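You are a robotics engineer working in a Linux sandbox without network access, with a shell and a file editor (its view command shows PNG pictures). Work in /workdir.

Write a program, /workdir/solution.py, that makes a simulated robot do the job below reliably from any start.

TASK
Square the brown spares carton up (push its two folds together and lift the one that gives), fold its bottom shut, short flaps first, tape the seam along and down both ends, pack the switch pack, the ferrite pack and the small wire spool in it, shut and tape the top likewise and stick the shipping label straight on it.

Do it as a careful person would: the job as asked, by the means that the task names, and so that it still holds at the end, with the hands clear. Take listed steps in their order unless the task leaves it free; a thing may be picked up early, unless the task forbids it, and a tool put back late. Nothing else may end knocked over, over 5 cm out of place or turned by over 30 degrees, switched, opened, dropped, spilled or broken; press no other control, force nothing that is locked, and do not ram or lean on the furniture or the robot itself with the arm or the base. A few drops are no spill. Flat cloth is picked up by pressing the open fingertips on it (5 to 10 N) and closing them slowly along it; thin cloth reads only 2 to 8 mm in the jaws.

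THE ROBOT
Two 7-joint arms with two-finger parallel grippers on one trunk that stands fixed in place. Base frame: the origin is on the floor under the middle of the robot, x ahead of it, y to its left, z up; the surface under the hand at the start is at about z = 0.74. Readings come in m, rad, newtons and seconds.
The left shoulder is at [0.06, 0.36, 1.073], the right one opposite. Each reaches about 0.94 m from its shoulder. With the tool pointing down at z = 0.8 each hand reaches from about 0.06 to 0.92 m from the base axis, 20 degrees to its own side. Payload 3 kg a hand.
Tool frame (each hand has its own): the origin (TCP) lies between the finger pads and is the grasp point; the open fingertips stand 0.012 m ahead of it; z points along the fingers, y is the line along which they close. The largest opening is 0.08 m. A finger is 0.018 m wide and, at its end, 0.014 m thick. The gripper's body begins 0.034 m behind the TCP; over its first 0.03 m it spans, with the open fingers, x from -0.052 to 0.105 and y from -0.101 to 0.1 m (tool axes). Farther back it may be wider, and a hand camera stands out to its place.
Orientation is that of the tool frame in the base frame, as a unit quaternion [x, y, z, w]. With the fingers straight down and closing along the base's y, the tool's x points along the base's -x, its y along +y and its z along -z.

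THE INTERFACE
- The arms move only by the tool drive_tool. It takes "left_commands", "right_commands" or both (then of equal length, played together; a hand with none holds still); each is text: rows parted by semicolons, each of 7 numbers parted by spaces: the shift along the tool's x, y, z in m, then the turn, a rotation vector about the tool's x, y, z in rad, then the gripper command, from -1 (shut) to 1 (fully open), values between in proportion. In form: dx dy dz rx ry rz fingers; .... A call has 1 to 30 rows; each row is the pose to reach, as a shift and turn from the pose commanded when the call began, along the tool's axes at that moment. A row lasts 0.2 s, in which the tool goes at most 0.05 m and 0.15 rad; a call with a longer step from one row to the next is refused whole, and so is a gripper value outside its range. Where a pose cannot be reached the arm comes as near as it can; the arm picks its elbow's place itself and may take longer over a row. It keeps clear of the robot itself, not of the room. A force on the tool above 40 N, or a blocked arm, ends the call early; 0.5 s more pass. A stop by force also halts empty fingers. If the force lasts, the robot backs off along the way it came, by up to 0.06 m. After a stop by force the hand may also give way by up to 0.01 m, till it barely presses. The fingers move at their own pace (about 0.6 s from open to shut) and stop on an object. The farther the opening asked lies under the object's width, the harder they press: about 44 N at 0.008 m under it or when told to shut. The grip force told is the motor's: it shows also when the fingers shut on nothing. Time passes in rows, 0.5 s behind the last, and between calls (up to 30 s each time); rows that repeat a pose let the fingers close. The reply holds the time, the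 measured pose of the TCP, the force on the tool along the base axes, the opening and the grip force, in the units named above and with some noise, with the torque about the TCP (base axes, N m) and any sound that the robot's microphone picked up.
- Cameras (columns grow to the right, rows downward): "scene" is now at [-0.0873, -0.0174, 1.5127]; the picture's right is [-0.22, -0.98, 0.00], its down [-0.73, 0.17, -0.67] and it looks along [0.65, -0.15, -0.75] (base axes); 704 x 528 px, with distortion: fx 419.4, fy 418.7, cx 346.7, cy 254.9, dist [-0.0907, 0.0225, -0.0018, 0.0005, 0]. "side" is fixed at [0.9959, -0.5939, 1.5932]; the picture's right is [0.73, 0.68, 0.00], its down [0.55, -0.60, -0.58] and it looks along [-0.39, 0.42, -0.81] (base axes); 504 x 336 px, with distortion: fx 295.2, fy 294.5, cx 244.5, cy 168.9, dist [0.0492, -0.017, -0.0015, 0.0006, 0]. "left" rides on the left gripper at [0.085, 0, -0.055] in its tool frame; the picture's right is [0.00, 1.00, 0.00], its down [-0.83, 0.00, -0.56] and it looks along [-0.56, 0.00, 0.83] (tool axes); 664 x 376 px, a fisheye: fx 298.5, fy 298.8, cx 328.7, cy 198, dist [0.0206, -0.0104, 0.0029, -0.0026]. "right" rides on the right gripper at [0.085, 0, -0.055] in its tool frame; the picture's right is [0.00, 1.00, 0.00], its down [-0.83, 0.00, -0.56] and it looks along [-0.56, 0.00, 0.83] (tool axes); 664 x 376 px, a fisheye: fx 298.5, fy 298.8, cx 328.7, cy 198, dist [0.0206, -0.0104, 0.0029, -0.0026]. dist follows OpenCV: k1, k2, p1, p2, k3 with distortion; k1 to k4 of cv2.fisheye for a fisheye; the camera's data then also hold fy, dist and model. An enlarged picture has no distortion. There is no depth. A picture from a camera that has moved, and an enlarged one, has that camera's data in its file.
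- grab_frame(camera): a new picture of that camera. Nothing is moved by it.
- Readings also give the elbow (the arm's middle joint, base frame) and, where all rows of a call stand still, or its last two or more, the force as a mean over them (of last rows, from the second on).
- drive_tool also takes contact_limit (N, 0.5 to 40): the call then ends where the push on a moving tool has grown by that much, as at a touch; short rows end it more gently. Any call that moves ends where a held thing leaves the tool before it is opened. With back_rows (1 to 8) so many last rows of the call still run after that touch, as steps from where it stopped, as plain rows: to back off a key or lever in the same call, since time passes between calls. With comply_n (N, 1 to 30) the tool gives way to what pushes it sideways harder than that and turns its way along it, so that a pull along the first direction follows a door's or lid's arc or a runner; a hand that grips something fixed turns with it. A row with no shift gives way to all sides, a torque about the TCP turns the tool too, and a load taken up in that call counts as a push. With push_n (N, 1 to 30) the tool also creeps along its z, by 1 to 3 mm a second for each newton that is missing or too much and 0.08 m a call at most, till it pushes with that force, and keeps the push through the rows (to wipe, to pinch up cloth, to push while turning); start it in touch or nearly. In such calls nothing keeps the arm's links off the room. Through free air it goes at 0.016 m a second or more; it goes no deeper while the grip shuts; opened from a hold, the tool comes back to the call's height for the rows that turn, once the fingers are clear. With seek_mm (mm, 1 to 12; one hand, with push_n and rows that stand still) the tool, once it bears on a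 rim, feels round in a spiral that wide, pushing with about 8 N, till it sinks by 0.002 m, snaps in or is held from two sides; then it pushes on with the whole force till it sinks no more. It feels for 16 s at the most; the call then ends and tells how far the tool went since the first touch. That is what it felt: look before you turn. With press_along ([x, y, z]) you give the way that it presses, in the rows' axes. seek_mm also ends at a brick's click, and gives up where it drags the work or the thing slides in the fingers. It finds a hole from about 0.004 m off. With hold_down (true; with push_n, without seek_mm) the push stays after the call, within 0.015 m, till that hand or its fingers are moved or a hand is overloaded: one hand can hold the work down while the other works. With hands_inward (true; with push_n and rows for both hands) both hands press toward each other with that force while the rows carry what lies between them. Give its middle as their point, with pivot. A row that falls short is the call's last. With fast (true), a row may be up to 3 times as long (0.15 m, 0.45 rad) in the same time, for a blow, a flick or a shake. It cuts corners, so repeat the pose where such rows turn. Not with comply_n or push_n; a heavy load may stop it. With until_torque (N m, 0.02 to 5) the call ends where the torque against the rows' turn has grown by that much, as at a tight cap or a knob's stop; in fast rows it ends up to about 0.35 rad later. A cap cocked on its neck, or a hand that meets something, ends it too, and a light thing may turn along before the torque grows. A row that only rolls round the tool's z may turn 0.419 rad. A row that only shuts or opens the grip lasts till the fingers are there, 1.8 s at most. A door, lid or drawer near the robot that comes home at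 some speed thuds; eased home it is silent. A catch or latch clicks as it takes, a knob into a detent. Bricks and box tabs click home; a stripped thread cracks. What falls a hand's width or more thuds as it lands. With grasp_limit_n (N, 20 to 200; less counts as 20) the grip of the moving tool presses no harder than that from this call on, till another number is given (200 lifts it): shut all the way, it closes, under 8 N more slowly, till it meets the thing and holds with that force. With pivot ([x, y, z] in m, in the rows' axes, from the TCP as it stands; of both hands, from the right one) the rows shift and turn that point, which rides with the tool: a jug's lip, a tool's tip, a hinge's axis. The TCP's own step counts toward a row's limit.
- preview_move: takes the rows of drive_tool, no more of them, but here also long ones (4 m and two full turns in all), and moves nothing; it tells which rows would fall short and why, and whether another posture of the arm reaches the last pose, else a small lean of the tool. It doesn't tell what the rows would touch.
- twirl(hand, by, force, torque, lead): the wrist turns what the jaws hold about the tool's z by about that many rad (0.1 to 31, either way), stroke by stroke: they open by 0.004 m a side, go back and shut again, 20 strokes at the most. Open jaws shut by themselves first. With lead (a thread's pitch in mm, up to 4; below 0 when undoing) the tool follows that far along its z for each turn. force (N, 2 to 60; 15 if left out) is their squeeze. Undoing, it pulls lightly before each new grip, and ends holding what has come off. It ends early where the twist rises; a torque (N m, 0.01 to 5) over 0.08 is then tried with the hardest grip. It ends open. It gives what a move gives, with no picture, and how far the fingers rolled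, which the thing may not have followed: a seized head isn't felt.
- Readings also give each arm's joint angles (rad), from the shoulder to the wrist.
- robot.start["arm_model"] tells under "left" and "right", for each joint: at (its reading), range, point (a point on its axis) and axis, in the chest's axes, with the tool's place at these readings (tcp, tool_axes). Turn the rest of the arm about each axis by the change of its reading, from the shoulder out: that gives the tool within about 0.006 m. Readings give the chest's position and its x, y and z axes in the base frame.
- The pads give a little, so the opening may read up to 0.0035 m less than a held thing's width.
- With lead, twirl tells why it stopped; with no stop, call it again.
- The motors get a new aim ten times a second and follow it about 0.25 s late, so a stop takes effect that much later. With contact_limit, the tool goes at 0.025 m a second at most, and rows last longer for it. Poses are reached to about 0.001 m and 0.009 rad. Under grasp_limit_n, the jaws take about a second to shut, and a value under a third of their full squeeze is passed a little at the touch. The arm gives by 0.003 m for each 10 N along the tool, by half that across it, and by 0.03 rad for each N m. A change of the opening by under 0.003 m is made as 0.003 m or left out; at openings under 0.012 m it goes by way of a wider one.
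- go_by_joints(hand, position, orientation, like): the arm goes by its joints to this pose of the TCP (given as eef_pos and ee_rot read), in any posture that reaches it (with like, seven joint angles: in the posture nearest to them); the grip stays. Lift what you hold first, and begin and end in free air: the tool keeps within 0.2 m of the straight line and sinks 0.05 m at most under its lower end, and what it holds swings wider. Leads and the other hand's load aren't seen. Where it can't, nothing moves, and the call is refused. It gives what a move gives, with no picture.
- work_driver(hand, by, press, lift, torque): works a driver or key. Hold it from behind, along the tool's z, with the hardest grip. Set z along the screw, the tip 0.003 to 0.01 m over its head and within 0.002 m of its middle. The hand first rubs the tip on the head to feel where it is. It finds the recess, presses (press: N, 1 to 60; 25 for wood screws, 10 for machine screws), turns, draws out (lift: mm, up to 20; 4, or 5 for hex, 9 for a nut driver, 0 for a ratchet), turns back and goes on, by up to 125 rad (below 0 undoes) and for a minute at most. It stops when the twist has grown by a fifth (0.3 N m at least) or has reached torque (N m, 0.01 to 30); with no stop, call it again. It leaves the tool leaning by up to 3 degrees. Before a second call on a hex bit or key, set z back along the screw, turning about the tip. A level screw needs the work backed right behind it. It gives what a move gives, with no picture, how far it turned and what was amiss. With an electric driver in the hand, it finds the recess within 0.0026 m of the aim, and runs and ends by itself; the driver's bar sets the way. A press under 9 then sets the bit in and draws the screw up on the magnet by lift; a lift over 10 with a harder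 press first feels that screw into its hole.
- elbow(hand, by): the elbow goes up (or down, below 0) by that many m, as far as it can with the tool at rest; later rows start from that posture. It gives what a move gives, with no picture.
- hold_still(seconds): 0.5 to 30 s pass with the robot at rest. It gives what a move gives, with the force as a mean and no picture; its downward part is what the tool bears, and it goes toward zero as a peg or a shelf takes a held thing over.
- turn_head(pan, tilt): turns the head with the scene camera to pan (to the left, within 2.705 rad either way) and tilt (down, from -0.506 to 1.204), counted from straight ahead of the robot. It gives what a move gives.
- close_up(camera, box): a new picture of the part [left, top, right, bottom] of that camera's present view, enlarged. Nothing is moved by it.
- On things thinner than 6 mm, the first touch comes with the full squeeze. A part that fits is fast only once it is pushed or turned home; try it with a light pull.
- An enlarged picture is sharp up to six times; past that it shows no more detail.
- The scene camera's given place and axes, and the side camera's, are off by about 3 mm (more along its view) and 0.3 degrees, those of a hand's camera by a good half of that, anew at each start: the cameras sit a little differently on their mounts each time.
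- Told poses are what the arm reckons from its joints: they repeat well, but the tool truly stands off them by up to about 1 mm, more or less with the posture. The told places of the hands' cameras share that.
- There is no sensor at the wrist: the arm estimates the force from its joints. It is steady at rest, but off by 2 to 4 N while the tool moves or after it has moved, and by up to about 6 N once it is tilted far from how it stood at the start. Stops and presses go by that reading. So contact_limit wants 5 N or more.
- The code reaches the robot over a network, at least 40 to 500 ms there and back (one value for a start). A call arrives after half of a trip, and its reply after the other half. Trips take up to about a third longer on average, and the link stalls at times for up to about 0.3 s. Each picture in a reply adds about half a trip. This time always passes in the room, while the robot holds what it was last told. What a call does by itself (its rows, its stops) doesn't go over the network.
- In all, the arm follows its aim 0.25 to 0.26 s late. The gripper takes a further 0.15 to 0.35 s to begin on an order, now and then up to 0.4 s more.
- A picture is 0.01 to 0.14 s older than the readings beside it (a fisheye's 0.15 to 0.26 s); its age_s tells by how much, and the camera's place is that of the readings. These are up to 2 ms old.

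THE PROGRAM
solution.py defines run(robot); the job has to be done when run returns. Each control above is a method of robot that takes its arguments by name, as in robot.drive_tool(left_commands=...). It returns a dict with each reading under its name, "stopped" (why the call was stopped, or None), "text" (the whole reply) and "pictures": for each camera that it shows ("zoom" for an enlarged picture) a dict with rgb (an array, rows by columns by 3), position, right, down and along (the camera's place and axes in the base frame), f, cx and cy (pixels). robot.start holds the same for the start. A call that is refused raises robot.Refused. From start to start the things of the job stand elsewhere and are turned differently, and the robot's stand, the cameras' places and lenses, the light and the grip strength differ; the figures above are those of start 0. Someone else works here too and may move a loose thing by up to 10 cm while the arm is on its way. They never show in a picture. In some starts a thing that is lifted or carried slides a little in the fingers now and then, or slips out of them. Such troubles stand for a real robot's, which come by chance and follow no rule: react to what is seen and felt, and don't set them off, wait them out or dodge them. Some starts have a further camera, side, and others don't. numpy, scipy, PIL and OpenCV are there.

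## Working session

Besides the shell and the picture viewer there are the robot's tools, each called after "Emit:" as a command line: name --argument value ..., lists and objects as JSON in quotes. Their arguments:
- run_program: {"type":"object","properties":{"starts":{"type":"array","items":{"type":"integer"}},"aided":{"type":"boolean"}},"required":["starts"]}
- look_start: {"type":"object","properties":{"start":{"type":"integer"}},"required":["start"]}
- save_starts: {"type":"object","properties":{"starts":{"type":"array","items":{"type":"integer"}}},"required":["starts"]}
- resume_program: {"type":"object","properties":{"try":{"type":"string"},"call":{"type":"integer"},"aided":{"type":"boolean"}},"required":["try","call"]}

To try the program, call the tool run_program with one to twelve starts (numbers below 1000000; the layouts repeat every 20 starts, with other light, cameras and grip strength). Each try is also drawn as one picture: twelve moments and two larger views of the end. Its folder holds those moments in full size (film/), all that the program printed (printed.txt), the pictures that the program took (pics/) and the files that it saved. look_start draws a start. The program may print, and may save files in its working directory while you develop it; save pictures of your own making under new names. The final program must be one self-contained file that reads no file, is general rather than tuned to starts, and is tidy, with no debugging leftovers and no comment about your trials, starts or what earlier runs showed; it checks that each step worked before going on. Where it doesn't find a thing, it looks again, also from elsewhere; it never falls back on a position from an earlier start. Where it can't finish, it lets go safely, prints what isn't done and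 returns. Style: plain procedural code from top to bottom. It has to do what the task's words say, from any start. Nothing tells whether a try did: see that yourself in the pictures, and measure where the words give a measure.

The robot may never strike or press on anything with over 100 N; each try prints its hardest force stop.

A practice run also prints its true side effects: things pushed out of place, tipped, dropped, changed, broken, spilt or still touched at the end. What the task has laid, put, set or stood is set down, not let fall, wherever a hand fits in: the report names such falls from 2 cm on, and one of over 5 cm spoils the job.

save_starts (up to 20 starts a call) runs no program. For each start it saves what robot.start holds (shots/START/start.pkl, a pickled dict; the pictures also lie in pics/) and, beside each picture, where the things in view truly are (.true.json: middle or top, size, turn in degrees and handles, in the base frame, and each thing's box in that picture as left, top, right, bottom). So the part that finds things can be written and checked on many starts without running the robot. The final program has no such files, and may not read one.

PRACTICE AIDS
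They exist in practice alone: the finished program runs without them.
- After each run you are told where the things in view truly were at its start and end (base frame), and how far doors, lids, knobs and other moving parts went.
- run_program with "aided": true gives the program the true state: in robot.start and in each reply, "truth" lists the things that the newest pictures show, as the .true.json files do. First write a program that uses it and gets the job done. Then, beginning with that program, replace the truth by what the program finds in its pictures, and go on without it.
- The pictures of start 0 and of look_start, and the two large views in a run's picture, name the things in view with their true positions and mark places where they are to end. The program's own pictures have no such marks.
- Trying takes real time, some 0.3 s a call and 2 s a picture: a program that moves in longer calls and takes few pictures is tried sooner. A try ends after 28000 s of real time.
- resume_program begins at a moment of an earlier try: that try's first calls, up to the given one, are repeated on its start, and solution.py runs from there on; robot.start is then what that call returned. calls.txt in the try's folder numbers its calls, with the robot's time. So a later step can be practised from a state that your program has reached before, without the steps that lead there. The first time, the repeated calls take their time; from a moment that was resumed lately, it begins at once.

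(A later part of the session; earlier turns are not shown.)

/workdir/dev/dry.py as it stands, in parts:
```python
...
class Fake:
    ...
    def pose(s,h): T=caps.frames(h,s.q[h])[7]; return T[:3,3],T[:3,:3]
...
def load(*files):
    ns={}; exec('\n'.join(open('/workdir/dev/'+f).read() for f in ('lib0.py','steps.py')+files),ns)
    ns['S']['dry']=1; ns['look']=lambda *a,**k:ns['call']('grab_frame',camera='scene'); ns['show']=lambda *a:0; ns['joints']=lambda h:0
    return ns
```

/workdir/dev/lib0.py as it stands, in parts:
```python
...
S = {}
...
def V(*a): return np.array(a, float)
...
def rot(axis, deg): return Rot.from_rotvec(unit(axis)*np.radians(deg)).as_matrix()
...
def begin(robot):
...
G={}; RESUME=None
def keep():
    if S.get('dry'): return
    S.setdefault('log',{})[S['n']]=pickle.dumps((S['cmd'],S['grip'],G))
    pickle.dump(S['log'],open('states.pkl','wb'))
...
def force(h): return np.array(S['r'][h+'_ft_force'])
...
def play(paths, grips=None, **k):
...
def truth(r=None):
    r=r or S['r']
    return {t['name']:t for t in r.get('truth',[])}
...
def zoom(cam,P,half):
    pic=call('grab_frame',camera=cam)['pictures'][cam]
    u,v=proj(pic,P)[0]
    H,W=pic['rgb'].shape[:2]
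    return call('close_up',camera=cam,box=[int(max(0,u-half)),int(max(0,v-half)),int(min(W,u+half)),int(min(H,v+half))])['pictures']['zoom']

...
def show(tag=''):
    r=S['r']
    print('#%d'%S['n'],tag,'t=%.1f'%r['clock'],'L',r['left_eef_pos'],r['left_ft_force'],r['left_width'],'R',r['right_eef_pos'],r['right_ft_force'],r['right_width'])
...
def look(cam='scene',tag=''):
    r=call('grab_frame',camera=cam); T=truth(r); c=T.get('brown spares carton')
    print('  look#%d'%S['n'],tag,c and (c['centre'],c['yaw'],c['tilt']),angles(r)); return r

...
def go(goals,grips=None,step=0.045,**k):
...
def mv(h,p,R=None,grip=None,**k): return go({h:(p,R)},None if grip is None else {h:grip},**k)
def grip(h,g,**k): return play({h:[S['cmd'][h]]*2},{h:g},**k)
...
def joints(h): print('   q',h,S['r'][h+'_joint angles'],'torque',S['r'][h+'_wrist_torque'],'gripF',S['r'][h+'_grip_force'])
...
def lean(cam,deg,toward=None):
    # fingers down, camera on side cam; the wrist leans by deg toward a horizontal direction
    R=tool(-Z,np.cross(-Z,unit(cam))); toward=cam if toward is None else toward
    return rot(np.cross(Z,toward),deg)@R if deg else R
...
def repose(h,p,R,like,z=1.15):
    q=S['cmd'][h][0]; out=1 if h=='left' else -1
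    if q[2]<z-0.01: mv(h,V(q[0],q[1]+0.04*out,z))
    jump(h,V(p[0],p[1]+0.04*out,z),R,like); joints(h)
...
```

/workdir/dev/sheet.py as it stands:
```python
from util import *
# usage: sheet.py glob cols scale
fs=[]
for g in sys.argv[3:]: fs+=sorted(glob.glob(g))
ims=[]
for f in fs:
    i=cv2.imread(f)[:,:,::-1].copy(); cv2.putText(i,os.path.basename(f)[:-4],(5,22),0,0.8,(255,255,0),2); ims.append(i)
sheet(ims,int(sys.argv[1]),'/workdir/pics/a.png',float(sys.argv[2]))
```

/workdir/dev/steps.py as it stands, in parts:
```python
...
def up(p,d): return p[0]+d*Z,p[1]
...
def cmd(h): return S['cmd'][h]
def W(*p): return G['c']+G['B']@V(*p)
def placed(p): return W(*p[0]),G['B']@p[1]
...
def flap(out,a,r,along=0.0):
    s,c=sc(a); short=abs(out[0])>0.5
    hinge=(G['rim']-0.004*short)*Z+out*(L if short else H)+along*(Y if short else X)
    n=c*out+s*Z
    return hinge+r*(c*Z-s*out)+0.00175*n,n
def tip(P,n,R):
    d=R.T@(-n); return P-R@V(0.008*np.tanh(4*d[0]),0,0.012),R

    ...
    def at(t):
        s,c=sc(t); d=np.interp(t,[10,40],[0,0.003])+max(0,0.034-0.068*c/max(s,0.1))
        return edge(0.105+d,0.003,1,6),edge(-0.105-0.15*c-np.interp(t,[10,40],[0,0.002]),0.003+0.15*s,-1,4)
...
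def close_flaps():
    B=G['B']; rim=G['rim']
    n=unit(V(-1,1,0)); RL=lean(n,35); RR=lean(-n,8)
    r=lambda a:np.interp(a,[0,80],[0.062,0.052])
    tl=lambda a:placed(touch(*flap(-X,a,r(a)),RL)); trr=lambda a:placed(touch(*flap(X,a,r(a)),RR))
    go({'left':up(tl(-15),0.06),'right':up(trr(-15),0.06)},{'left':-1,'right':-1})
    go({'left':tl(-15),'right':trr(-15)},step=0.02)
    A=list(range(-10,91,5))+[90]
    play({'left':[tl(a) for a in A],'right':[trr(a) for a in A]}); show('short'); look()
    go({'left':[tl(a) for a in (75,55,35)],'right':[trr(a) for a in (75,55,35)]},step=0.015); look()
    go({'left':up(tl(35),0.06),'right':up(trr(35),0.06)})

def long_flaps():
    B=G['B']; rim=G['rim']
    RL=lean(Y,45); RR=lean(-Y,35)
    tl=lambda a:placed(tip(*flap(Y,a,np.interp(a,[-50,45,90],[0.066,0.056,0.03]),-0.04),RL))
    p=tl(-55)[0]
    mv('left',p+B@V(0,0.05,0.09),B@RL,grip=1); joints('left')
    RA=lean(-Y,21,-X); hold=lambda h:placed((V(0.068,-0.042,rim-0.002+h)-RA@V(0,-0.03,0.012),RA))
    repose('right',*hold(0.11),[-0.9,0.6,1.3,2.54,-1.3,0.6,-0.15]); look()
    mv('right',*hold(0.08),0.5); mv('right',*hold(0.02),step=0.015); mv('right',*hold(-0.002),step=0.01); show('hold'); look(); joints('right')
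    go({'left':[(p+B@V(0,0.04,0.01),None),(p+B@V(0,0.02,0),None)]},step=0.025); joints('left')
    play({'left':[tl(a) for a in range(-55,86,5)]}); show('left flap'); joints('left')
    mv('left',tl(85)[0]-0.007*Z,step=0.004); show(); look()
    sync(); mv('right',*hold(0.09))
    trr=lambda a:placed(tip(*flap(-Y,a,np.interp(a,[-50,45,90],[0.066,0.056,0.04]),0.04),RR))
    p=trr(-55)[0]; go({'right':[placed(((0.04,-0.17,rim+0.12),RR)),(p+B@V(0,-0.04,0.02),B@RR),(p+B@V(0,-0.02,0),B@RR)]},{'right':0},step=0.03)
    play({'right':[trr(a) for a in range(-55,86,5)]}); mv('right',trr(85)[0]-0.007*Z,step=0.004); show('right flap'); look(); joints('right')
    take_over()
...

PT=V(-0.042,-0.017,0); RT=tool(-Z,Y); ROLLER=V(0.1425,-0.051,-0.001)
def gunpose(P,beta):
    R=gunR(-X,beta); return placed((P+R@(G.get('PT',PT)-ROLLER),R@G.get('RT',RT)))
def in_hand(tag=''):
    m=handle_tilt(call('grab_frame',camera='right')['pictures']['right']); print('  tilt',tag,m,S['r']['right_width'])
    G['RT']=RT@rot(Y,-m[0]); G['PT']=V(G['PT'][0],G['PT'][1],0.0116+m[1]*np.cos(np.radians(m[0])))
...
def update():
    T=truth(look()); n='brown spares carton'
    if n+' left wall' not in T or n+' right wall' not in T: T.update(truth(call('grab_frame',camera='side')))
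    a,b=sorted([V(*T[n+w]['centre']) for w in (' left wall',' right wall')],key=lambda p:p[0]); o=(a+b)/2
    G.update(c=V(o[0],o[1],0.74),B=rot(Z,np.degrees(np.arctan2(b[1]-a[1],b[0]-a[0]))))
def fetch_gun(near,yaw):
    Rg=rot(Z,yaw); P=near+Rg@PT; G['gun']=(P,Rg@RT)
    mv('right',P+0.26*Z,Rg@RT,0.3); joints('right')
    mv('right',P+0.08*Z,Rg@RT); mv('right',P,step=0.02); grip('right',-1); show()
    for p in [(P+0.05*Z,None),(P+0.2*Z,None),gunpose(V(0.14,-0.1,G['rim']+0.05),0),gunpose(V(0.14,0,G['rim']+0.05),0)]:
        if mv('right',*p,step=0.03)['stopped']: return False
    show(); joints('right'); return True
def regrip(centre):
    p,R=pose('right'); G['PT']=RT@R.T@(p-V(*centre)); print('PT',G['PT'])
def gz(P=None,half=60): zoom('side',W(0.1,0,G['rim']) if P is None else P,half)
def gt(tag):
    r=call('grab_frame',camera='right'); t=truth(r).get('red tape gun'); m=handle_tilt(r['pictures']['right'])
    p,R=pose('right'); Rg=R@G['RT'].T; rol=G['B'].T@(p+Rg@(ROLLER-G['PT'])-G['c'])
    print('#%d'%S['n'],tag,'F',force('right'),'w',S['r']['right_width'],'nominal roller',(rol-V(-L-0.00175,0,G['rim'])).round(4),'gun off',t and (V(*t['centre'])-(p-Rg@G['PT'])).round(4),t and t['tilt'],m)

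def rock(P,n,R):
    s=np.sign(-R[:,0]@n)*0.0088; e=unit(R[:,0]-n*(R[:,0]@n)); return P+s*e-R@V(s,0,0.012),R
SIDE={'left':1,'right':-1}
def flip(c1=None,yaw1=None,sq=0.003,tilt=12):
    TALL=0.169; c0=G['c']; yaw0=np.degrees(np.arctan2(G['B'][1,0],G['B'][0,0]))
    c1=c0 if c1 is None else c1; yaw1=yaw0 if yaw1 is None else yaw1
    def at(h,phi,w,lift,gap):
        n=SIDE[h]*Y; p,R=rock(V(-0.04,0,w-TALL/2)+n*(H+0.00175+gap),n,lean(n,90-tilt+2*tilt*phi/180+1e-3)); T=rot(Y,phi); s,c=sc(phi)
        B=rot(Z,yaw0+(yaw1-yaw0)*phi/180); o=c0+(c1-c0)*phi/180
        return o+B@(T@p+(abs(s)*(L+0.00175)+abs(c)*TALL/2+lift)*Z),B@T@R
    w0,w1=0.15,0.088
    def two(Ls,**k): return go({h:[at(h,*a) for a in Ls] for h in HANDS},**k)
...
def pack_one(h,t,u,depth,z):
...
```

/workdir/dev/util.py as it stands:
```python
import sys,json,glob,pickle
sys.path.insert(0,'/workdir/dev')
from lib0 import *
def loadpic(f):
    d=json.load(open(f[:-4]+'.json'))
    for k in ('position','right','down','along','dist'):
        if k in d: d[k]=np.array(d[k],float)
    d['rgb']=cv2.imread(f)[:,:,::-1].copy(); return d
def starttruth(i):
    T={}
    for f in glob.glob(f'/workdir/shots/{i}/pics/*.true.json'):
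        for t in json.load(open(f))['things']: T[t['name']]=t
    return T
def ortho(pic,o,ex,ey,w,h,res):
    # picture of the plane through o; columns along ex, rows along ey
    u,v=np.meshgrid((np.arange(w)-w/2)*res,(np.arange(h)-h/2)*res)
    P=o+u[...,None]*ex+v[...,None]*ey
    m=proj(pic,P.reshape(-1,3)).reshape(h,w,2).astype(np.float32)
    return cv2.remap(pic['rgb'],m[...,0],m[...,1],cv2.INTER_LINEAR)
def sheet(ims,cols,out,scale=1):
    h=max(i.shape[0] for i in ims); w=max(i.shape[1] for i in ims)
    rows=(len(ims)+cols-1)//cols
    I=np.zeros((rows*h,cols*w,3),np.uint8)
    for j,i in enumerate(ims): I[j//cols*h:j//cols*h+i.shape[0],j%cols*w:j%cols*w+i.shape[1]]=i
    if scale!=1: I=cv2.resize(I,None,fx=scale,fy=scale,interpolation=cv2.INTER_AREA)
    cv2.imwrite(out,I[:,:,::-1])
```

Emit:
resume_program --try "054_start16" --call 216 --aided true

```text
start 16: the program ran to its end; ended at 448 s after 76 calls; force stops 0; side effects: none; picture: runs/056_start16/film.png
truly, at the start (base frame, m): brown spares carton middle [0.479, -0.062, 0.742], turned -93.0 degrees; switch pack middle [0.417, 0.214, 0.757], turned -89.0 degrees; brown spares carton inside top [0.44, -0.06, 0.818], turned -93.0 degrees; ferrite pack middle [0.513, 0.177, 0.756], turned -108.0 degrees; small wire spool middle [0.454, 0.323, 0.756], turned 88.0 degrees; shipping label middle [0.605, 0.289, 0.815], turned -95.0 degrees; label feeder middle [0.638, 0.286, 0.777], turned -95.0 degrees; carton leaflet middle [0.88, -0.137, 0.873], turned -86.0 degrees; brown spares carton front top flap middle [0.563, -0.066, 0.742], turned to 0.0 degrees (shut 90.0, open 0.0); brown spares carton left top flap middle [0.561, -0.031, 0.748], turned to 0.0 degrees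 (shut 90.0, open 0.0); brown spares carton back top flap middle [0.555, -0.216, 0.751], turned to 0.0 degrees (shut 90.0, open 0.0); brown spares carton left wall middle [0.481, -0.027, 0.748], turned to 2.0 degrees (shut 90.0, open 0.0); brown spares carton back wall middle [0.472, -0.211, 0.751], turned to 178.0 degrees (shut 90.0, open 0.0); brown spares carton left bottom flap middle [0.401, -0.022, 0.748], turned to 0.0 degrees (shut 90.0, open 0.0); brown spares carton front bottom flap middle [0.396, -0.057, 0.742], turned to 0.0 degrees (shut 90.0, open 0.0); brown spares carton back bottom flap middle [0.388, -0.207, 0.751], turned to 0.0 degrees (shut 90.0, open 0.0)
truly, at the end (base frame, m): brown spares carton middle [0.64, -0.185, 0.787], turned -179.0 degrees; switch pack middle [0.408, 0.166, 0.757], turned -87.0 degrees; brown spares carton inside top [0.639, -0.108, 0.748], turned -179.0 degrees; ferrite pack middle [0.582, -0.111, 0.763], turned 1.0 degrees; small wire spool middle [0.689, -0.107, 0.763], turned 88.0 degrees; shipping label middle [0.605, 0.289, 0.815], turned -95.0 degrees; brown spares carton left top flap middle [0.748, -0.107, 0.867], turned to -1.3 degrees (shut 90.0, open 0.0); brown spares carton front top flap middle [0.64, -0.216, 0.855], turned to -54.7 degrees (shut 90.0, open 0.0); brown spares carton back top flap middle [0.631, -0.001, 0.855], turned to -54.2 degrees (shut 90.0, open 0.0); brown spares carton right top flap middle [0.524, -0.11, 0.867], turned to -0.1 degrees (shut 90.0, open 0.0); brown spares carton left wall middle [0.748, -0.107, 0.787], turned to 87.5 degrees (shut 90.0, open 0.0); brown spares carton back wall middle [0.632, -0.032, 0.787], turned to 92.5 degrees (shut 90.0, open 0.0); brown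 spares carton left bottom flap middle [0.709, -0.109, 0.745], turned to 89.7 degrees (shut 90.0, open 0.0); carton leaflet middle [0.88, -0.137, 0.873], turned -86.0 degrees; brown spares carton front bottom flap middle [0.639, -0.147, 0.742], turned to 90.0 degrees (shut 90.0, open 0.0); brown spares carton back bottom flap middle [0.632, -0.07, 0.742], turned to 90.0 degrees (shut 90.0, open 0.0)
truly, parts that move: brown spares carton front top flap turns from 90 (shut) to 0 (open) degrees: 0 at the start, -105.9 to 0.8 on the way, -54.7 at the end; brown spares carton left top flap turns from 90 (shut) to 0 (open) degrees: 0 at the start, -1.3 to 0 on the way, -1.3 at the end; brown spares carton back top flap turns from 90 (shut) to 0 (open) degrees: 0 at the start, -104.3 to 1.1 on the way, -54.2 at the end; brown spares carton left wall turns from 90 (shut) to 0 (open) degrees: 2 at the start, 2 to 87.5 on the way, 87.5 at the end; brown spares carton back wall turns from 90 (shut) to 0 (open) degrees: 178 at the start, 92.5 to 178 on the way, 92.5 at the end; brown spares carton left bottom flap turns from 90 (shut) to 0 (open) degrees: 0 at the start, 0 to 89.8 on the way, 89.7 at the end; brown spares carton front bottom flap turns from 90 (shut) to 0 (open) degrees: 0 at the start, 0 to 90.1 on the way, 90 at the end; brown spares carton back bottom flap turns from 90 (shut) to 0 (open) degrees: 0 at the start, 0 to 90.1 on the way, 90 at the end

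#264 0.072 t=406.2 L [0.5802, -0.1084, 0.8124] [0.2, -0.1, -2.2] 0.0493 R [0.5371, -0.475, 1.0478] [0.6, -0.1, 1.8] 0.0
#265 0.06799999999999999 t=407.6 L [0.5805, -0.1082, 0.811] [-0.3, -0.1, 4.9] 0.0493 R [0.537, -0.475, 1.0478] [0.5, -0.1, 1.9] 0.0
#266 0.06399999999999999 t=408.9 L [0.5805, -0.1094, 0.8076] [-0.3, 0.2, 9.9] 0.0493 R [0.5369, -0.475, 1.0479] [0.5, 0.1, 2.0] 0.0
#267 0.059999999999999984 t=410.3 L [0.5805, -0.11, 0.806] [-1.5, 0.2, 12.9] 0.0493 R [0.5368, -0.475, 1.0479] [0.4, -0.1, 1.9] 0.0
#268 0.05599999999999998 t=411.7 L [0.5808, -0.1101, 0.8042] [-3.3, 2.1, 18.1] 0.0493 R [0.5367, -0.4749, 1.0481] [0.7, 0.0, 2.0] 0.0
  look#269  ([0.64, -0.185, 0.787], -179.0, 90) bb=90 bt=-76 bw=92 fb=90 ft=-76 lb=90 lw=88 rb=90 rt=1 rw=88
{'name': 'ferrite pack', 'centre': [0.582, -0.11, 0.785], 'size': [0.09, 0.05, 0.032], 'yaw': 1.0, 'tilt': 0, 'foot_top_z': [0.768, 0.801]}
   !! left off by 0.0127
   !! left off by 0.0157
{'name': 'ferrite pack', 'centre': [0.582, -0.111, 0.763], 'size': [0.09, 0.05, 0.032], 'yaw': 1.0, 'tilt': 0, 'foot_top_z': [0.747, 0.779]}
  look#274  ([0.64, -0.185, 0.787], -179.0, 90) bb=90 bt=-54 bw=92 fb=90 ft=-55 lt=-1 lw=88 rb=90 rt=-0 rw=88
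   q left [-0.12, -0.354, 0.218, 2.665, 0.103, 0.824, 0.014] torque [0.13, -0.01, -0.07] gripF 0.1
#278 gripped t=429.5 L [0.4544, 0.3232, 0.7698] [-0.7, 1.1, 0.4] 0.0536 R [0.5371, -0.475, 1.0478] [1.5, -0.5, 2.8] 0.0
#280 lifted t=433.2 L [0.4542, 0.323, 0.9904] [0.1, 0.7, -2.8] 0.0536 R [0.5371, -0.475, 1.0478] [0.9, -0.1, 0.5] 0.0
   q left [0.463, 0.965, 0.374, 0.829, -0.312, 1.389, 0.749] torque [-0.14, 0.11, -0.02] gripF 18.0
#284 0.08 t=440.7 L [0.6897, -0.1075, 0.82] [-0.3, 0.3, -0.2] 0.0536 R [0.5371, -0.475, 1.0478] [0.3, 1.2, 0.9] 0.0
#285 0.076 t=442.1 L [0.6897, -0.1076, 0.8161] [-0.4, 0.5, -0.5] 0.0536 R [0.5371, -0.475, 1.0478] [0.3, 1.1, 0.9] 0.0
#286 0.072 t=443.4 L [0.6895, -0.1075, 0.8124] [0.6, 0.2, 0.2] 0.0536 R [0.5371, -0.475, 1.0478] [0.2, 1.0, 0.9] 0.0
  look#287  ([0.64, -0.185, 0.788], -179.0, 90) bb=90 bt=-54 bw=92 fb=90 ft=-55 lb=90 lt=-1 lw=88 rb=90 rw=88
{'name': 'small wire spool', 'centre': [0.689, -0.107, 0.798], 'size': [0.054, 0.054, 0.032], 'yaw': 88.0, 'tilt': 0, 'foot_top_z': [0.782, 0.815]}
{'name': 'small wire spool', 'centre': [0.689, -0.107, 0.763], 'size': [0.054, 0.054, 0.032], 'yaw': 88.0, 'tilt': 0, 'foot_top_z': [0.747, 0.779]}
  look#292  ([0.64, -0.185, 0.787], -179.0, 90) bb=90 bt=-54 bw=92 fb=90 ft=-55 lb=90 lt=-1 lw=88 rt=-0
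```

```bash
cd /workdir; cut -c1-200 runs/056_start16/printed.txt | head -45; cd dev; ls ../runs/056_start16/pics | head -30; python3 sheet.py 3 0.6 "../runs/056_start16/pics/*left.png"
```

```text
  look#217  ([0.64, -0.185, 0.787], -180.0, 90) bb=90 bt=1 bw=92 fb=90 ft=1 lb=90 lt=-1 lw=88 rt=1 rw=88
  look#218  ([0.64, -0.185, 0.787], -180.0, 90) bb=90 bt=1 bw=92 fb=90 ft=1 lb=90 lt=-1 lw=88 rt=1 rw=88
   q left [0.171, 0.297, 0.377, 1.569, 0.241, 1.108, -1.127] torque [-0.33, -0.02, -0.03] gripF 0.0
   q right [-0.616, 0.099, 0.803, 1.819, 0.328, 1.204, -1.51] torque [-0.01, 0.05, 0.07] gripF 0.0
   q left [0.239, 0.508, 0.379, 1.717, 0.206, 0.75, -1.141] torque [-0.41, 0.17, -0.05] gripF 20.2
   q right [-0.414, 0.316, 0.698, 2.042, 0.246, 0.773, -1.503] torque [-0.19, -0.01, -0.21] gripF 20.2
#225 spread t=334.4 L [0.6358, 0.0276, 0.8337] [-0.3, -1.9, 6.6] 0.0 R [0.6373, -0.2427, 0.8323] [-0.1, 2.6, 7.2] 0.0
  look#226  ([0.639, -0.185, 0.787], -179.0, 90) bb=90 bt=-104 bw=92 fb=90 ft=-106 lb=90 lt=-1 lw=88 rb=90 rt=1 rw=88
  look#228  ([0.639, -0.185, 0.787], -179.0, 90) bb=90 bt=-54 bw=92 fb=90 ft=-55 lb=90 lt=-1 lw=88 rb=90 rt=1 rw=88
   q left [0.126, -0.391, 0.267, 2.695, 0.141, 0.831, -1.278] torque [0.12, 0.1, -0.1] gripF 0.1
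#233 gripped t=352.6 L [0.4168, 0.2127, 0.7851] [-4.8, -2.3, 24.3] 0.0381 R [0.5367, -0.4752, 1.0479] [1.3, -0.4, 0.9] 0.0
#235 lifted t=356.2 L [0.417, 0.214, 0.9904] [0.1, 0.4, -1.9] 0.0 R [0.5371, -0.475, 1.0478] [0.8, -0.3, 1.2] 0.0
   q left [0.51, 0.949, 0.271, 0.838, -0.223, 1.379, 0.724] torque [-0.2, 0.13, -0.03] gripF 20.2
#239 0.08 t=363.9 L [0.689, -0.107, 0.8197] [-0.1, 0.3, 0.2] 0.0 R [0.5371, -0.475, 1.0478] [1.3, -0.3, 1.2] 0.0
#240 0.076 t=365.3 L [0.6887, -0.1073, 0.816] [-0.3, 0.2, 0.9] 0.0 R [0.537, -0.475, 1.0478] [1.1, -0.3, 1.3] 0.0
#241 0.072 t=366.6 L [0.6889, -0.1072, 0.8127] [0.5, -0.6, 2.2] 0.0 R [0.537, -0.475, 1.0478] [1.2, -0.3, 1.3] 0.0
#242 0.06799999999999999 t=367.9 L [0.6892, -0.1079, 0.8115] [-1.1, 0.7, 6.0] 0.0 R [0.5369, -0.475, 1.0479] [1.2, -0.5, 1.1] 0.0
#243 0.06399999999999999 t=369.3 L [0.6896, -0.1086, 0.8099] [-0.1, -0.1, 8.6] 0.0 R [0.5369, -0.4749, 1.0479] [1.2, -0.3, 1.2] 0.0
   !! left off by 0.0080
#244 0.059999999999999984 t=370.6 L [0.6897, -0.1088, 0.8079] [0.2, -1.4, 10.8] 0.0 R [0.5368, -0.475, 1.0479] [1.3, -0.3, 1.3] 0.0
   !! left off by 0.0100
#245 0.05599999999999998 t=371.9 L [0.6898, -0.1089, 0.8059] [-1.1, 0.0, 15.3] 0.0 R [0.5367, -0.475, 1.048] [1.2, -0.2, 1.3] 0.0
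  look#246  ([0.64, -0.185, 0.787], -179.0, 90) bb=90 bt=-71 bw=92 fb=90 ft=-72 lb=90 lt=-1 lw=88 rb=90 rw=88
{'name': 'switch pack', 'centre': [0.408, 0.166, 0.757], 'size': [0.1, 0.052, 0.034], 'yaw': -87.0, 'tilt': 0, 'foot_top_z': [0.74, 0.774]}
   !! left off by 0.0138
   !! left off by 0.0140
{'name': 'switch pack', 'centre': [0.408, 0.166, 0.757], 'size': [0.1, 0.052, 0.034], 'yaw': -87.0, 'tilt': 0, 'foot_top_z': [0.74, 0.774]}
  look#251  ([0.64, -0.185, 0.787], -179.0, 90) bb=90 bt=-54 bw=92 fb=90 ft=-55 lb=90 lt=-1 lw=88 rt=1
   q left [0.316, -0.072, 0.066, 2.377, 0.012, 0.834, 1.628] torque [0.01, -0.15, -0.16] gripF 0.0
#255 gripped t=387.3 L [0.5134, 0.1778, 0.7754] [0.1, -0.7, 0.7] 0.0493 R [0.5371, -0.475, 1.0478] [0.7, 0.9, 1.9] 0.0
#257 lifted t=391.0 L [0.5128, 0.1774, 0.9897] [-0.4, 1.1, -5.8] 0.0493 R [0.5372, -0.4749, 1.0477] [0.8, 1.4, 1.1] 0.0
   q left [0.321, 0.6, 0.525, 1.504, -0.323, 1.122, -2.217] torque [-0.22, 0.07, 0.0] gripF 18.6
#262 0.08 t=403.6 L [0.5801, -0.1078, 0.8203] [1.3, -0.4, -2.6] 0.0493 R [0.5371, -0.475, 1.0478] [0.5, 0.0, 1.9] 0.0
#263 0.076 t=404.9 L [0.5799, -0.1075, 0.8161] [0.7, -0.2, -2.1] 0.0493 R [0.5371, -0.475, 1.0478] [0.6, -0.1, 1.9] 0.0
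#264 0.072 t=406.2 L [0.5802, -0.1084, 0.8124] [0.2, -0.1, -2.2] 0.0493 R [0.5371, -0.475, 1.0478] [0.6, -0.1, 1.8] 0.0
#265 0.06799999999999999 t=407.6 L [0.5805, -0.1082, 0.811] [-0.3, -0.1, 4.9] 0.0493 R [0.537, -0.475, 1.0478] [0.5, -0.1, 1.9] 0.0
#266 0.06399999999999999 t=408.9 L [0.5805, -0.1094, 0.8076] [-0.3, 0.2, 9.9] 0.0493 R [0.5369, -0.475, 1.0479] [0.5, 0.1, 2.0] 0.0
#267 0.059999999999999984 t=410.3 L [0.5805, -0.11, 0.806] [-1.5, 0.2, 12.9] 0.0493 R [0.5368, -0.475, 1.0479] [0.4, -0.1, 1.9] 0.0
#268 0.05599999999999998 t=411.7 L [0.5808, -0.1101, 0.8042] [-3.3, 2.1, 18.1] 0.0493 R [0.5367, -0.4749, 1.0481] [0.7, 0.0, 2.0] 0.0
  look#269  ([0.64, -0.185, 0.787], -179.0, 90) bb=90 bt=-76 bw=92 fb=90 ft=-76 lb=90 lw=88 rb=90 rt=1 rw=88
{'name': 'ferrite pack', 'centre': [0.582, -0.11, 0.785], 'size': [0.09, 0.05, 0.032], 'yaw': 1.0, 'tilt': 0, 'foot_top_z': [0.768, 0.801]}
   !! left off by 0.0127
   !! left off by 0.0157
{'name': 'ferrite pack', 'centre': [0.582, -0.111, 0.763], 'size': [0.09, 0.05, 0.032], 'yaw': 1.0, 'tilt': 0, 'foot_top_z': [0.747, 0.779]}
  look#274  ([0.64, -0.185, 0.787], -179.0, 90) bb=90 bt=-54 bw=92 fb=90 ft=-55 lt=-1 lw=88 rb=90 rt=-0 rw=88
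267_scene.json
267_scene.png
268_scene.json
268_scene.png
269_scene.json
269_scene.png
278_scene.json
278_scene.png
280_scene.json
280_scene.png
290_left.json
290_left.png
299_scene.json
299_scene.png
300_left.json
300_left.png
303_left.json
303_left.png
304_scene.json
304_scene.png
314_left.json
314_left.png
323_scene.json
323_scene.png
324_left.json
324_left.png
327_left.json
327_left.png
328_scene.json
328_scene.png
```

View /workdir/pics/a.png

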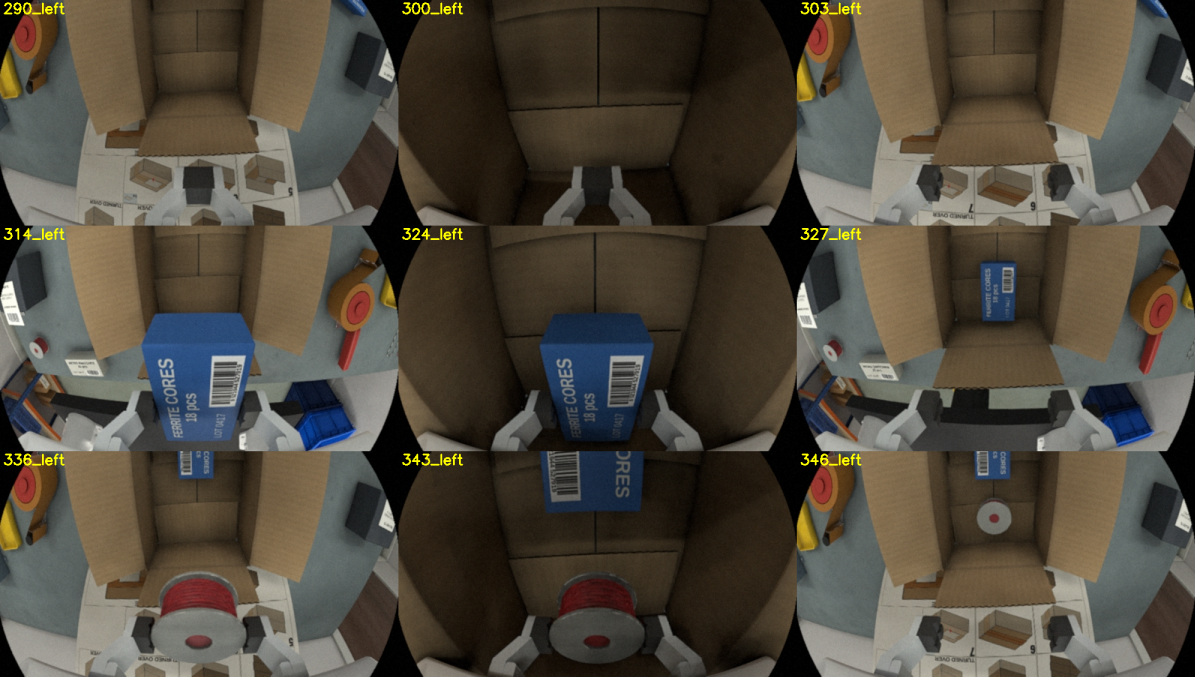

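```bash
cd /workdir/runs/056_start16; ls film; grep -n "" calls.txt | sed -n '228,236p'; python3 - <<'E'
import cv2,glob,numpy as np
fs=sorted(glob.glob('film/*'))
ims=[cv2.imread(f) for f in fs[1:5]]; print(fs[1:5],ims[0].shape)
cv2.imwrite('/workdir/pics/a.png',np.hstack([cv2.resize(i[150:400,130:400],None,fx=1.3,fy=1.3) for i in ims]))
E
```

```text
00_311s.png
01_312s.png
02_312s.png
03_334s.png
04_338s.png
05_356s.png
06_378s.png
07_399s.png
08_418s.png
09_441s.png
10_448s.png
11_448s.png
228:228 338.0 s grab_frame
229:229 340.4 s drive_tool
230:230 343.0 s drive_tool
231:231 344.9 s drive_tool
232:232 346.6 s drive_tool
233:233 352.6 s drive_tool
234:234 354.1 s drive_tool
235:235 356.2 s drive_tool
236:236 359.7 s drive_tool
['film/01_312s.png', 'film/02_312s.png', 'film/03_334s.png', 'film/04_338s.png'] (400, 640, 3)
```

View /workdir/pics/a.png

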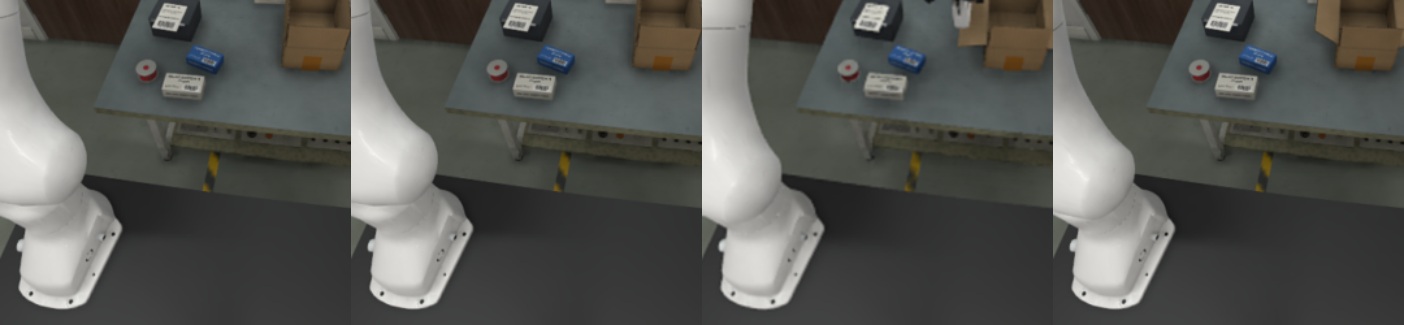

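```bash
cd /workdir/dev
python3 - <<'E'
s=open('steps.py').read()
a=s.index('def long_flaps'); b=s.index('PT=V(-0.042')
new='''def press(h,n=8,d=-Z,rows=8):
    R=cmd(h)[1]; r=play({h:[cmd(h)]*rows},push_n=n,press_along=[float(v) for v in R.T@d],hold_down=True)
    S['cmd'][h]=(pose(h)[0],R); keep(); return r
def long_flaps(a0=-65):
    B=G['B']; rim=G['rim']
    RL=lean(Y,45); RR=lean(-Y,35)
    tl=lambda a:placed(tip(*flap(Y,a,np.interp(a,[-50,45,90],[0.066,0.056,0.03]),-0.04),RL))
    p=tl(a0)[0]
    mv('left',p+B@V(0,0.05,0.09),B@RL,grip=1); joints('left')
    RA=lean(-Y,21,-X); hold=lambda h:placed((V(0.068,-0.042,rim-0.002+h)-RA@V(0,-0.03,0.012),RA))
    repose('right',*hold(0.11),[-0.9,0.6,1.3,2.54,-1.3,0.6,-0.15]); look()
    mv('right',*hold(0.08),0.5); mv('right',*hold(0.02),step=0.015); mv('right',*hold(-0.002),step=0.01); show('hold'); look(); joints('right')
    go({'left':[(p+B@V(0,0.03,0.01),None),(p+B@V(0,0.015,0),None)]},step=0.025); joints('left')
    play({'left':[tl(a) for a in range(a0,86,5)]}); show('left flap'); joints('left')
    press('left',6); show(); look()
    mv('right',*hold(0.09))
    trr=lambda a:placed(tip(*flap(-Y,a,np.interp(a,[-50,45,90],[0.066,0.056,0.04]),0.04),RR))
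    p=trr(a0)[0]; go({'right':[placed(((0.04,-0.17,rim+0.12),RR)),(p+B@V(0,-0.03,0.02),B@RR),(p+B@V(0,-0.015,0),B@RR)]},{'right':0},step=0.03)
    play({'right':[trr(a) for a in range(a0,86,5)]}); press('right',6); show('right flap'); look(); joints('right')
    take_over()
def take_over():
    update(); go({'left':[holder(-0.04,0.045,0.004),holder(-0.04,0.02,0.008,10),holder(-0.045,0,0.008,20),holder(-0.045,0,0.002,20)]},step=0.008); show('over'); look()
    press('left',9); show('both'); joints('left')
    go({'right':[up(cmd('right'),0.01),(cmd('right')[0]+G['B']@V(0,-0.05,0.10),None)]}); show(); update()
def holder(u,v,h,yaw=0): return placed(tip(V(u,v,G['rim']+0.00175+h),Z,rot(Z,yaw)@lean(Y,45)))

'''
s=s[:a]+new+s[b:]
a=s.index('def fetch_gun'); b=s.index('def regrip')
new='''def fetch_gun(near,yaw):
    Rg=rot(Z,yaw); G['PT']=V(-0.046,-0.017,0.7566-0.769); G['RT']=RT; P=near+Rg@G['PT']; R=Rg@RT
    repose('right',P,R,[-0.3,0.3,0.1,2.1,0,0.9,0]); mv('right',P+0.08*Z,R,0.3); mv('right',P+0.01*Z,step=0.02); mv('right',P,step=0.004); grip('right',-1,grasp_limit_n=200); show()
    mv('right',P+0.03*Z,step=0.01); mv('right',P+0.2*Z,step=0.03); show()
    go({'right':[gunpose(V(0.14,-0.1,G['rim']+0.07),0),gunpose(V(0.15,0,G['rim']+0.05),-10)]},step=0.03); show(); joints('right'); in_hand()
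def feel(at,n,F,ds):
    mv('right',*at(ds[0]),step=0.01); f0=force('right')
    for d in ds[1:]:
        mv('right',*at(d),step=0.005); f=(force('right')-f0)@n; print('   feel %.4f %.1f'%(d,f))
        if f>F: break
    return d
def tape(b0=-15):
    rim=G['rim']; xw=L+0.00175+0.012; top=rim+0.00175+0.012; z=rim-0.05
    mv('right',*gunpose(V(xw+0.015,0,rim+0.02),b0))
    d=feel(lambda d:gunpose(V(xw+d,0,z),b0),X,5,[0.01,0.003,0.001,-0.001,-0.003,-0.005,-0.007,-0.009]); show('far'); joints('right'); gz()
    go({'right':[gunpose(V(xw+d,0,rim-0.01),b0),gunpose(V(xw+d,0,top+0.01),b0),gunpose(V(0.1,0,top+0.014),-10)]},step=0.008); show('over'); gz()
    d=feel(lambda d:gunpose(V(0.1,0,top+d),-10),Z,8,[0.012,0.002,-0.001,-0.003,-0.005,-0.007,-0.009]); look()
    mv('left',cmd('left')[0]+0.015*Z,step=0.008); go({'left':[holder(-0.04,0.06,0.015),holder(-0.04,0.06,0.002)]},step=0.015); press('left',9); show(); look()
    go({'right':[gunpose(V(0,0,top+d),0),gunpose(V(-0.095,0,top+d),30)]},step=0.008); show('along'); look(); joints('right'); b=55
    go({'right':[gunpose(V(-0.108,0,top+d),35),gunpose(V(-xw-0.004,0,top+0.003),45),gunpose(V(-xw-0.01,0,rim),b),gunpose(V(-xw-0.01,0,z),b)]},step=0.008); show('near'); joints('right')
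    d=feel(lambda d:gunpose(V(-xw-d,0,z),b),-X,4,[0.009,0.003,0.001,-0.001,-0.003,-0.005,-0.007,-0.009]); zoom('scene',W(-L,0,rim),50)
    for b in (46,42,38,34,30):
        r=mv('right',*gunpose(V(-xw-d-0.002,0,z),b),step=0.005); show(b)
        if 'snap' in r['text'] or np.linalg.norm(force('right'))>15: break
    mv('right',*gunpose(V(-xw-0.03,0,z),b),step=0.008); mv('right',*gunpose(V(-xw-0.03,-0.03,rim+0.04),30),step=0.02); zoom('scene',W(-L,0,rim),60); gz(W(0,0,rim)); look()
'''
s=s[:a]+new+s[b:]
s=s.replace("""    go({'left':up(tl(-15),0.06),'right':up(trr(-15),0.06)},{'left':-1,'right':-1})""","""    if rim<0.1: repose('left',*tl(-15),[0.2,0.0,0.2,2.4,0.9,0.6,-1.0]); repose('right',*trr(-15),[-0.2,0.4,0.4,1.9,0.1,1.1,-2.2])
    go({'left':up(tl(-15),0.06),'right':up(trr(-15),0.06)},{'left':-1,'right':-1})""")
open('steps.py','w').write(s)
E
cat > e38.py <<'E'
def run(robot):
    begin(robot); T=truth(look()); update()
    t=dict(name='switch pack',centre=[0.408,0.166,0.757],yaw=-87,size=[0.1,0.052,0.034])
    pack_one('left',t,-0.005,0.009,0.078)
    close_flaps(); long_flaps()
    fetch_gun(V(0.55,-0.449,0.769),13)
E
cat > t6.py <<'E'
import dry,sys,numpy as np,caps
ns=dry.load(); f=dry.Fake(16,verbose=True); ns['begin'](f); ns['update']=lambda:0; ns['in_hand']=lambda:0; ns['gz']=ns['zoom']=lambda *a:0; ns['print']=lambda *a:0
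ns['G'].update(c=np.array([0.636,-0.108,0.74]),B=ns['rot']((0,0,1),1),rim=0.091)
ns['close_flaps'](); ns['long_flaps'](); ns['fetch_gun'](np.array([0.55,-0.449,0.769]),13); ns['tape'](); print('  worst',np.round(f.worst,3))
E
python3 t6.py | awk 'NR<45 || NR%3==0'
```

```text
  1 clear 0.266 body-body err 0.000 jump 0.10 l [-0.01 -0.17 -0.01  2.06 -0.    1.25 -0.02] m0.79/3
2 joints left [ 0.18 -0.14  0.6   2.23  0.15  0.42 -0.08] 0.0
  3 clear 0.002 bbox-l5c err 0.000 jump 0.10 r [ 0.26  0.22  0.06  1.58 -0.02  1.34  0.33] m1.29/3
4 joints right [ 0.17  0.79  0.21  0.7  -0.03  1.72 -2.05] 0.0192
  5 clear 0.057 body-l4 err 0.013 jump 0.30 l [ 0.47  0.32  0.26  2.19 -0.96  0.04  0.87] m0.62/5 r [ 0.22  0.91  0.16  0.97 -0.    1.33 -2.04] m0.43/3
  6 clear 0.102 l5c-l5b err 0.000 jump 0.13 l [ 0.76  0.46 -0.09  2.09 -1.32 -0.08  1.27] m0.50/5 r [ 0.22  0.96  0.16  1.03 -0.01  1.22 -2.05] m0.77/1
  7 clear 0.041 l5c-l5c err 0.000 jump 0.05 l [ 0.53  0.7   0.08  1.87 -1.13 -0.07  0.96] m0.51/5 r [ 0.21  0.73  0.18  1.6   0.01  0.88 -2.03] m0.80/1
  9 clear 0.042 l5c-l5c err 0.000 jump 0.05 l [ 0.54  0.56  0.1   2.   -1.14 -0.04  0.99] m0.53/5 r [ 0.21  0.77  0.17  1.4   0.01  1.04 -2.04] m0.96/1
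 11 clear 0.073 l5c-l5c err 0.000 jump 0.12 l [ 0.32  0.45  0.37  2.06 -0.94  0.09  0.75] m0.57/5 r [ 0.2   0.7   0.18  1.37  0.01  1.15 -2.03] m0.98/1
 12 clear 0.102 l7-l5c err 0.000 jump 0.32 l [-1.01  1.22  1.39  2.19 -0.79  0.58 -0.83] m0.51/1
 13 clear 0.180 body-body err 0.000 jump 0.10 r [ 0.17  0.6   0.18  1.    0.02  1.61 -2.05] m0.90/3
14 joints right [-1.08  0.51  1.59  1.88 -0.78  1.03 -0.83] 0.0
 16 clear 0.182 fing-bbox err 0.000 jump 0.10 r [-0.62  0.71  1.02  2.   -1.22  0.68 -0.45] m1.02/1
 17 clear 0.180 fing-bbox err 0.000 jump 0.03 r [-0.53  0.8   0.9   1.97 -1.36  0.63 -0.35] m0.93/1
 18 clear 0.183 fing-bbox err 0.000 jump 0.02 r [-0.5   0.84  0.86  1.95 -1.41  0.61 -0.31] m0.89/1
 20 clear 0.150 fing-bbox err 0.000 jump 0.05 l [-0.83  1.29  1.19  2.11 -0.89  0.42 -0.82] m0.44/1
 21 clear 0.041 fing-bbox err 0.000 jump 0.04 l [-0.48  1.29  1.12  1.9  -0.9   0.34 -0.67] m0.44/1
 22 clear 0.051 fing-body err 0.000 jump 0.00 l [-0.49  1.29  1.12  1.91 -0.91  0.33 -0.67] m0.44/1
 23 clear 0.051 fing-body err 0.000 jump 0.00 l [-0.49  1.29  1.12  1.91 -0.91  0.33 -0.67] m0.44/1
 25 clear 0.050 bbox-bbox err 0.000 jump 0.10 r [-0.63  0.69  1.03  2.   -1.19  0.69 -0.46] m0.92/1
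 26 clear 0.083 bbox-bbox err 0.000 jump 0.16 r [-1.07  1.21  1.22  1.9  -0.68  0.83 -1.24] m0.52/1
 27 clear 0.088 fing-fing err 0.000 jump 0.02 r [-0.81  1.21  1.17  1.87 -0.72  0.69 -1.05] m0.52/1
 28 clear 0.088 fing-fing err 0.000 jump 0.01 r [-0.81  1.22  1.16  1.87 -0.72  0.68 -1.05] m0.51/1
 29 clear 0.088 fing-fing err 0.000 jump 0.00 r [-0.81  1.22  1.16  1.87 -0.72  0.68 -1.05] m0.51/1
 31 clear 0.049 fing-body err 0.000 jump 0.13 l [-0.03  0.94  0.65  1.88 -0.94 -0.13  0.01] m0.45/1
 33 clear 0.050 bbox-body err 0.000 jump 0.00 l [-0.03  0.94  0.65  1.88 -0.94 -0.13  0.01] m0.45/5
 34 clear 0.052 bbox-body err 0.000 jump 0.06 r [-0.99  1.11  1.35  1.91 -0.62  0.86 -1.09] m0.53/1
 35 clear 0.120 bbox-fing err 0.000 jump 0.08 r [-1.11  0.97  1.64  1.7  -0.43  1.23 -1.08] m0.63/1
36 joints right [-0.4  -0.27  0.06  2.16  0.02  1.25 -0.57] 0.0
 37 clear 0.253 body-body err 0.000 jump 0.12 r [-0.36  0.22  0.1   2.52 -0.05  0.41 -0.44] m0.52/3
 38 clear 0.232 body-l5c err 0.000 jump 0.05 r [-0.33  0.42  0.06  2.48 -0.1   0.24 -0.41] m0.52/3
 39 clear 0.229 body-l5c err 0.000 jump 0.01 r [-0.32  0.45  0.05  2.47 -0.1   0.22 -0.4 ] m0.56/3
 40 clear 0.229 body-l5c err 0.000 jump 0.00 r [-0.32  0.45  0.05  2.47 -0.1   0.22 -0.4 ] m0.57/3
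 41 clear 0.230 body-l5c err 0.000 jump 0.03 r [-0.34  0.36  0.07  2.5  -0.09  0.28 -0.41] m0.54/3
 42 clear 0.241 body-l5c err 0.000 jump 0.08 r [-0.37 -0.08  0.12  2.49  0.02  0.73 -0.49] m0.52/3
 43 clear 0.200 body2-body err 0.000 jump 0.15 r [-0.06  1.18  0.37  0.72  1.26  1.4   1.45] m0.55/1
 44 clear 0.184 body-body err 0.000 jump 0.08 r [-0.02  1.34  0.36  0.52  1.24  1.43  1.58] m0.39/1
 45 clear 0.141 body-body err 0.000 jump 0.38 r [-0.17  1.65  1.3   0.47  0.26  1.3   1.64] m0.08/1
 46 clear 0.137 body-body err 0.000 jump 0.12 r [-0.31  1.62  1.33  0.74  0.23  1.18  1.62] m0.10/1
 47 clear 0.136 body-body err 0.000 jump 0.02 r [-0.33  1.62  1.34  0.78  0.22  1.16  1.62] m0.11/1
 48 clear 0.135 body-body err 0.000 jump 0.01 r [-0.35  1.62  1.34  0.81  0.22  1.14  1.62] m0.11/1
 49 clear 0.133 body-body err 0.000 jump 0.01 r [-0.37  1.62  1.35  0.84  0.21  1.13  1.62] m0.11/1
 50 clear 0.132 body-body err 0.000 jump 0.01 r [-0.38  1.62  1.35  0.87  0.21  1.12  1.61] m0.11/1
 51 clear 0.131 body-body err 0.000 jump 0.01 r [-0.4   1.62  1.35  0.9   0.2   1.1   1.61] m0.11/1
 52 clear 0.130 body-body err 0.000 jump 0.01 r [-0.41  1.62  1.36  0.92  0.2   1.09  1.61] m0.11/1
 55 clear 0.153 body2-body err 0.000 jump 0.01 r [-0.61  1.6   1.51  1.28  0.04  0.92  1.66] m0.13/1
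 58 clear 0.149 body2-body err 0.000 jump 0.00 r [-0.61  1.6   1.5   1.28  0.05  0.92  1.65] m0.13/1
 62 clear 0.136 body-body err 0.000 jump 0.02 l [-0.07  0.92  0.69  1.9  -0.94 -0.1   0.01] m0.46/5
 66 clear 0.090 bbox-fing err 0.000 jump 0.05 r [-1.19  1.62  1.47  2.34 -0.02  0.44  1.21] m0.11/1
 70 clear 0.140 body-fing err 0.000 jump 0.00 r [-1.54  1.64  1.04  2.87 -0.24  0.22  0.32] m0.09/1
 73 clear 0.131 body-fing err 0.000 jump 0.00 r [-1.52  1.65  1.06  2.85 -0.21  0.23  0.31] m0.08/1
 76 clear 0.126 body-fing err 0.000 jump 0.00 r [-1.51  1.65  1.08  2.83 -0.19  0.23  0.3 ] m0.08/1
 79 clear 0.107 body-fing err 0.000 jump 0.03 r [-1.46  1.64  1.2   2.77 -0.11  0.26  0.58] m0.09/1
 82 clear 0.094 body-fing err 0.000 jump 0.02 r [-1.4   1.63  1.29  2.68 -0.05  0.29  0.81] m0.09/1
  worst [0.002 0.082 0.013]
```

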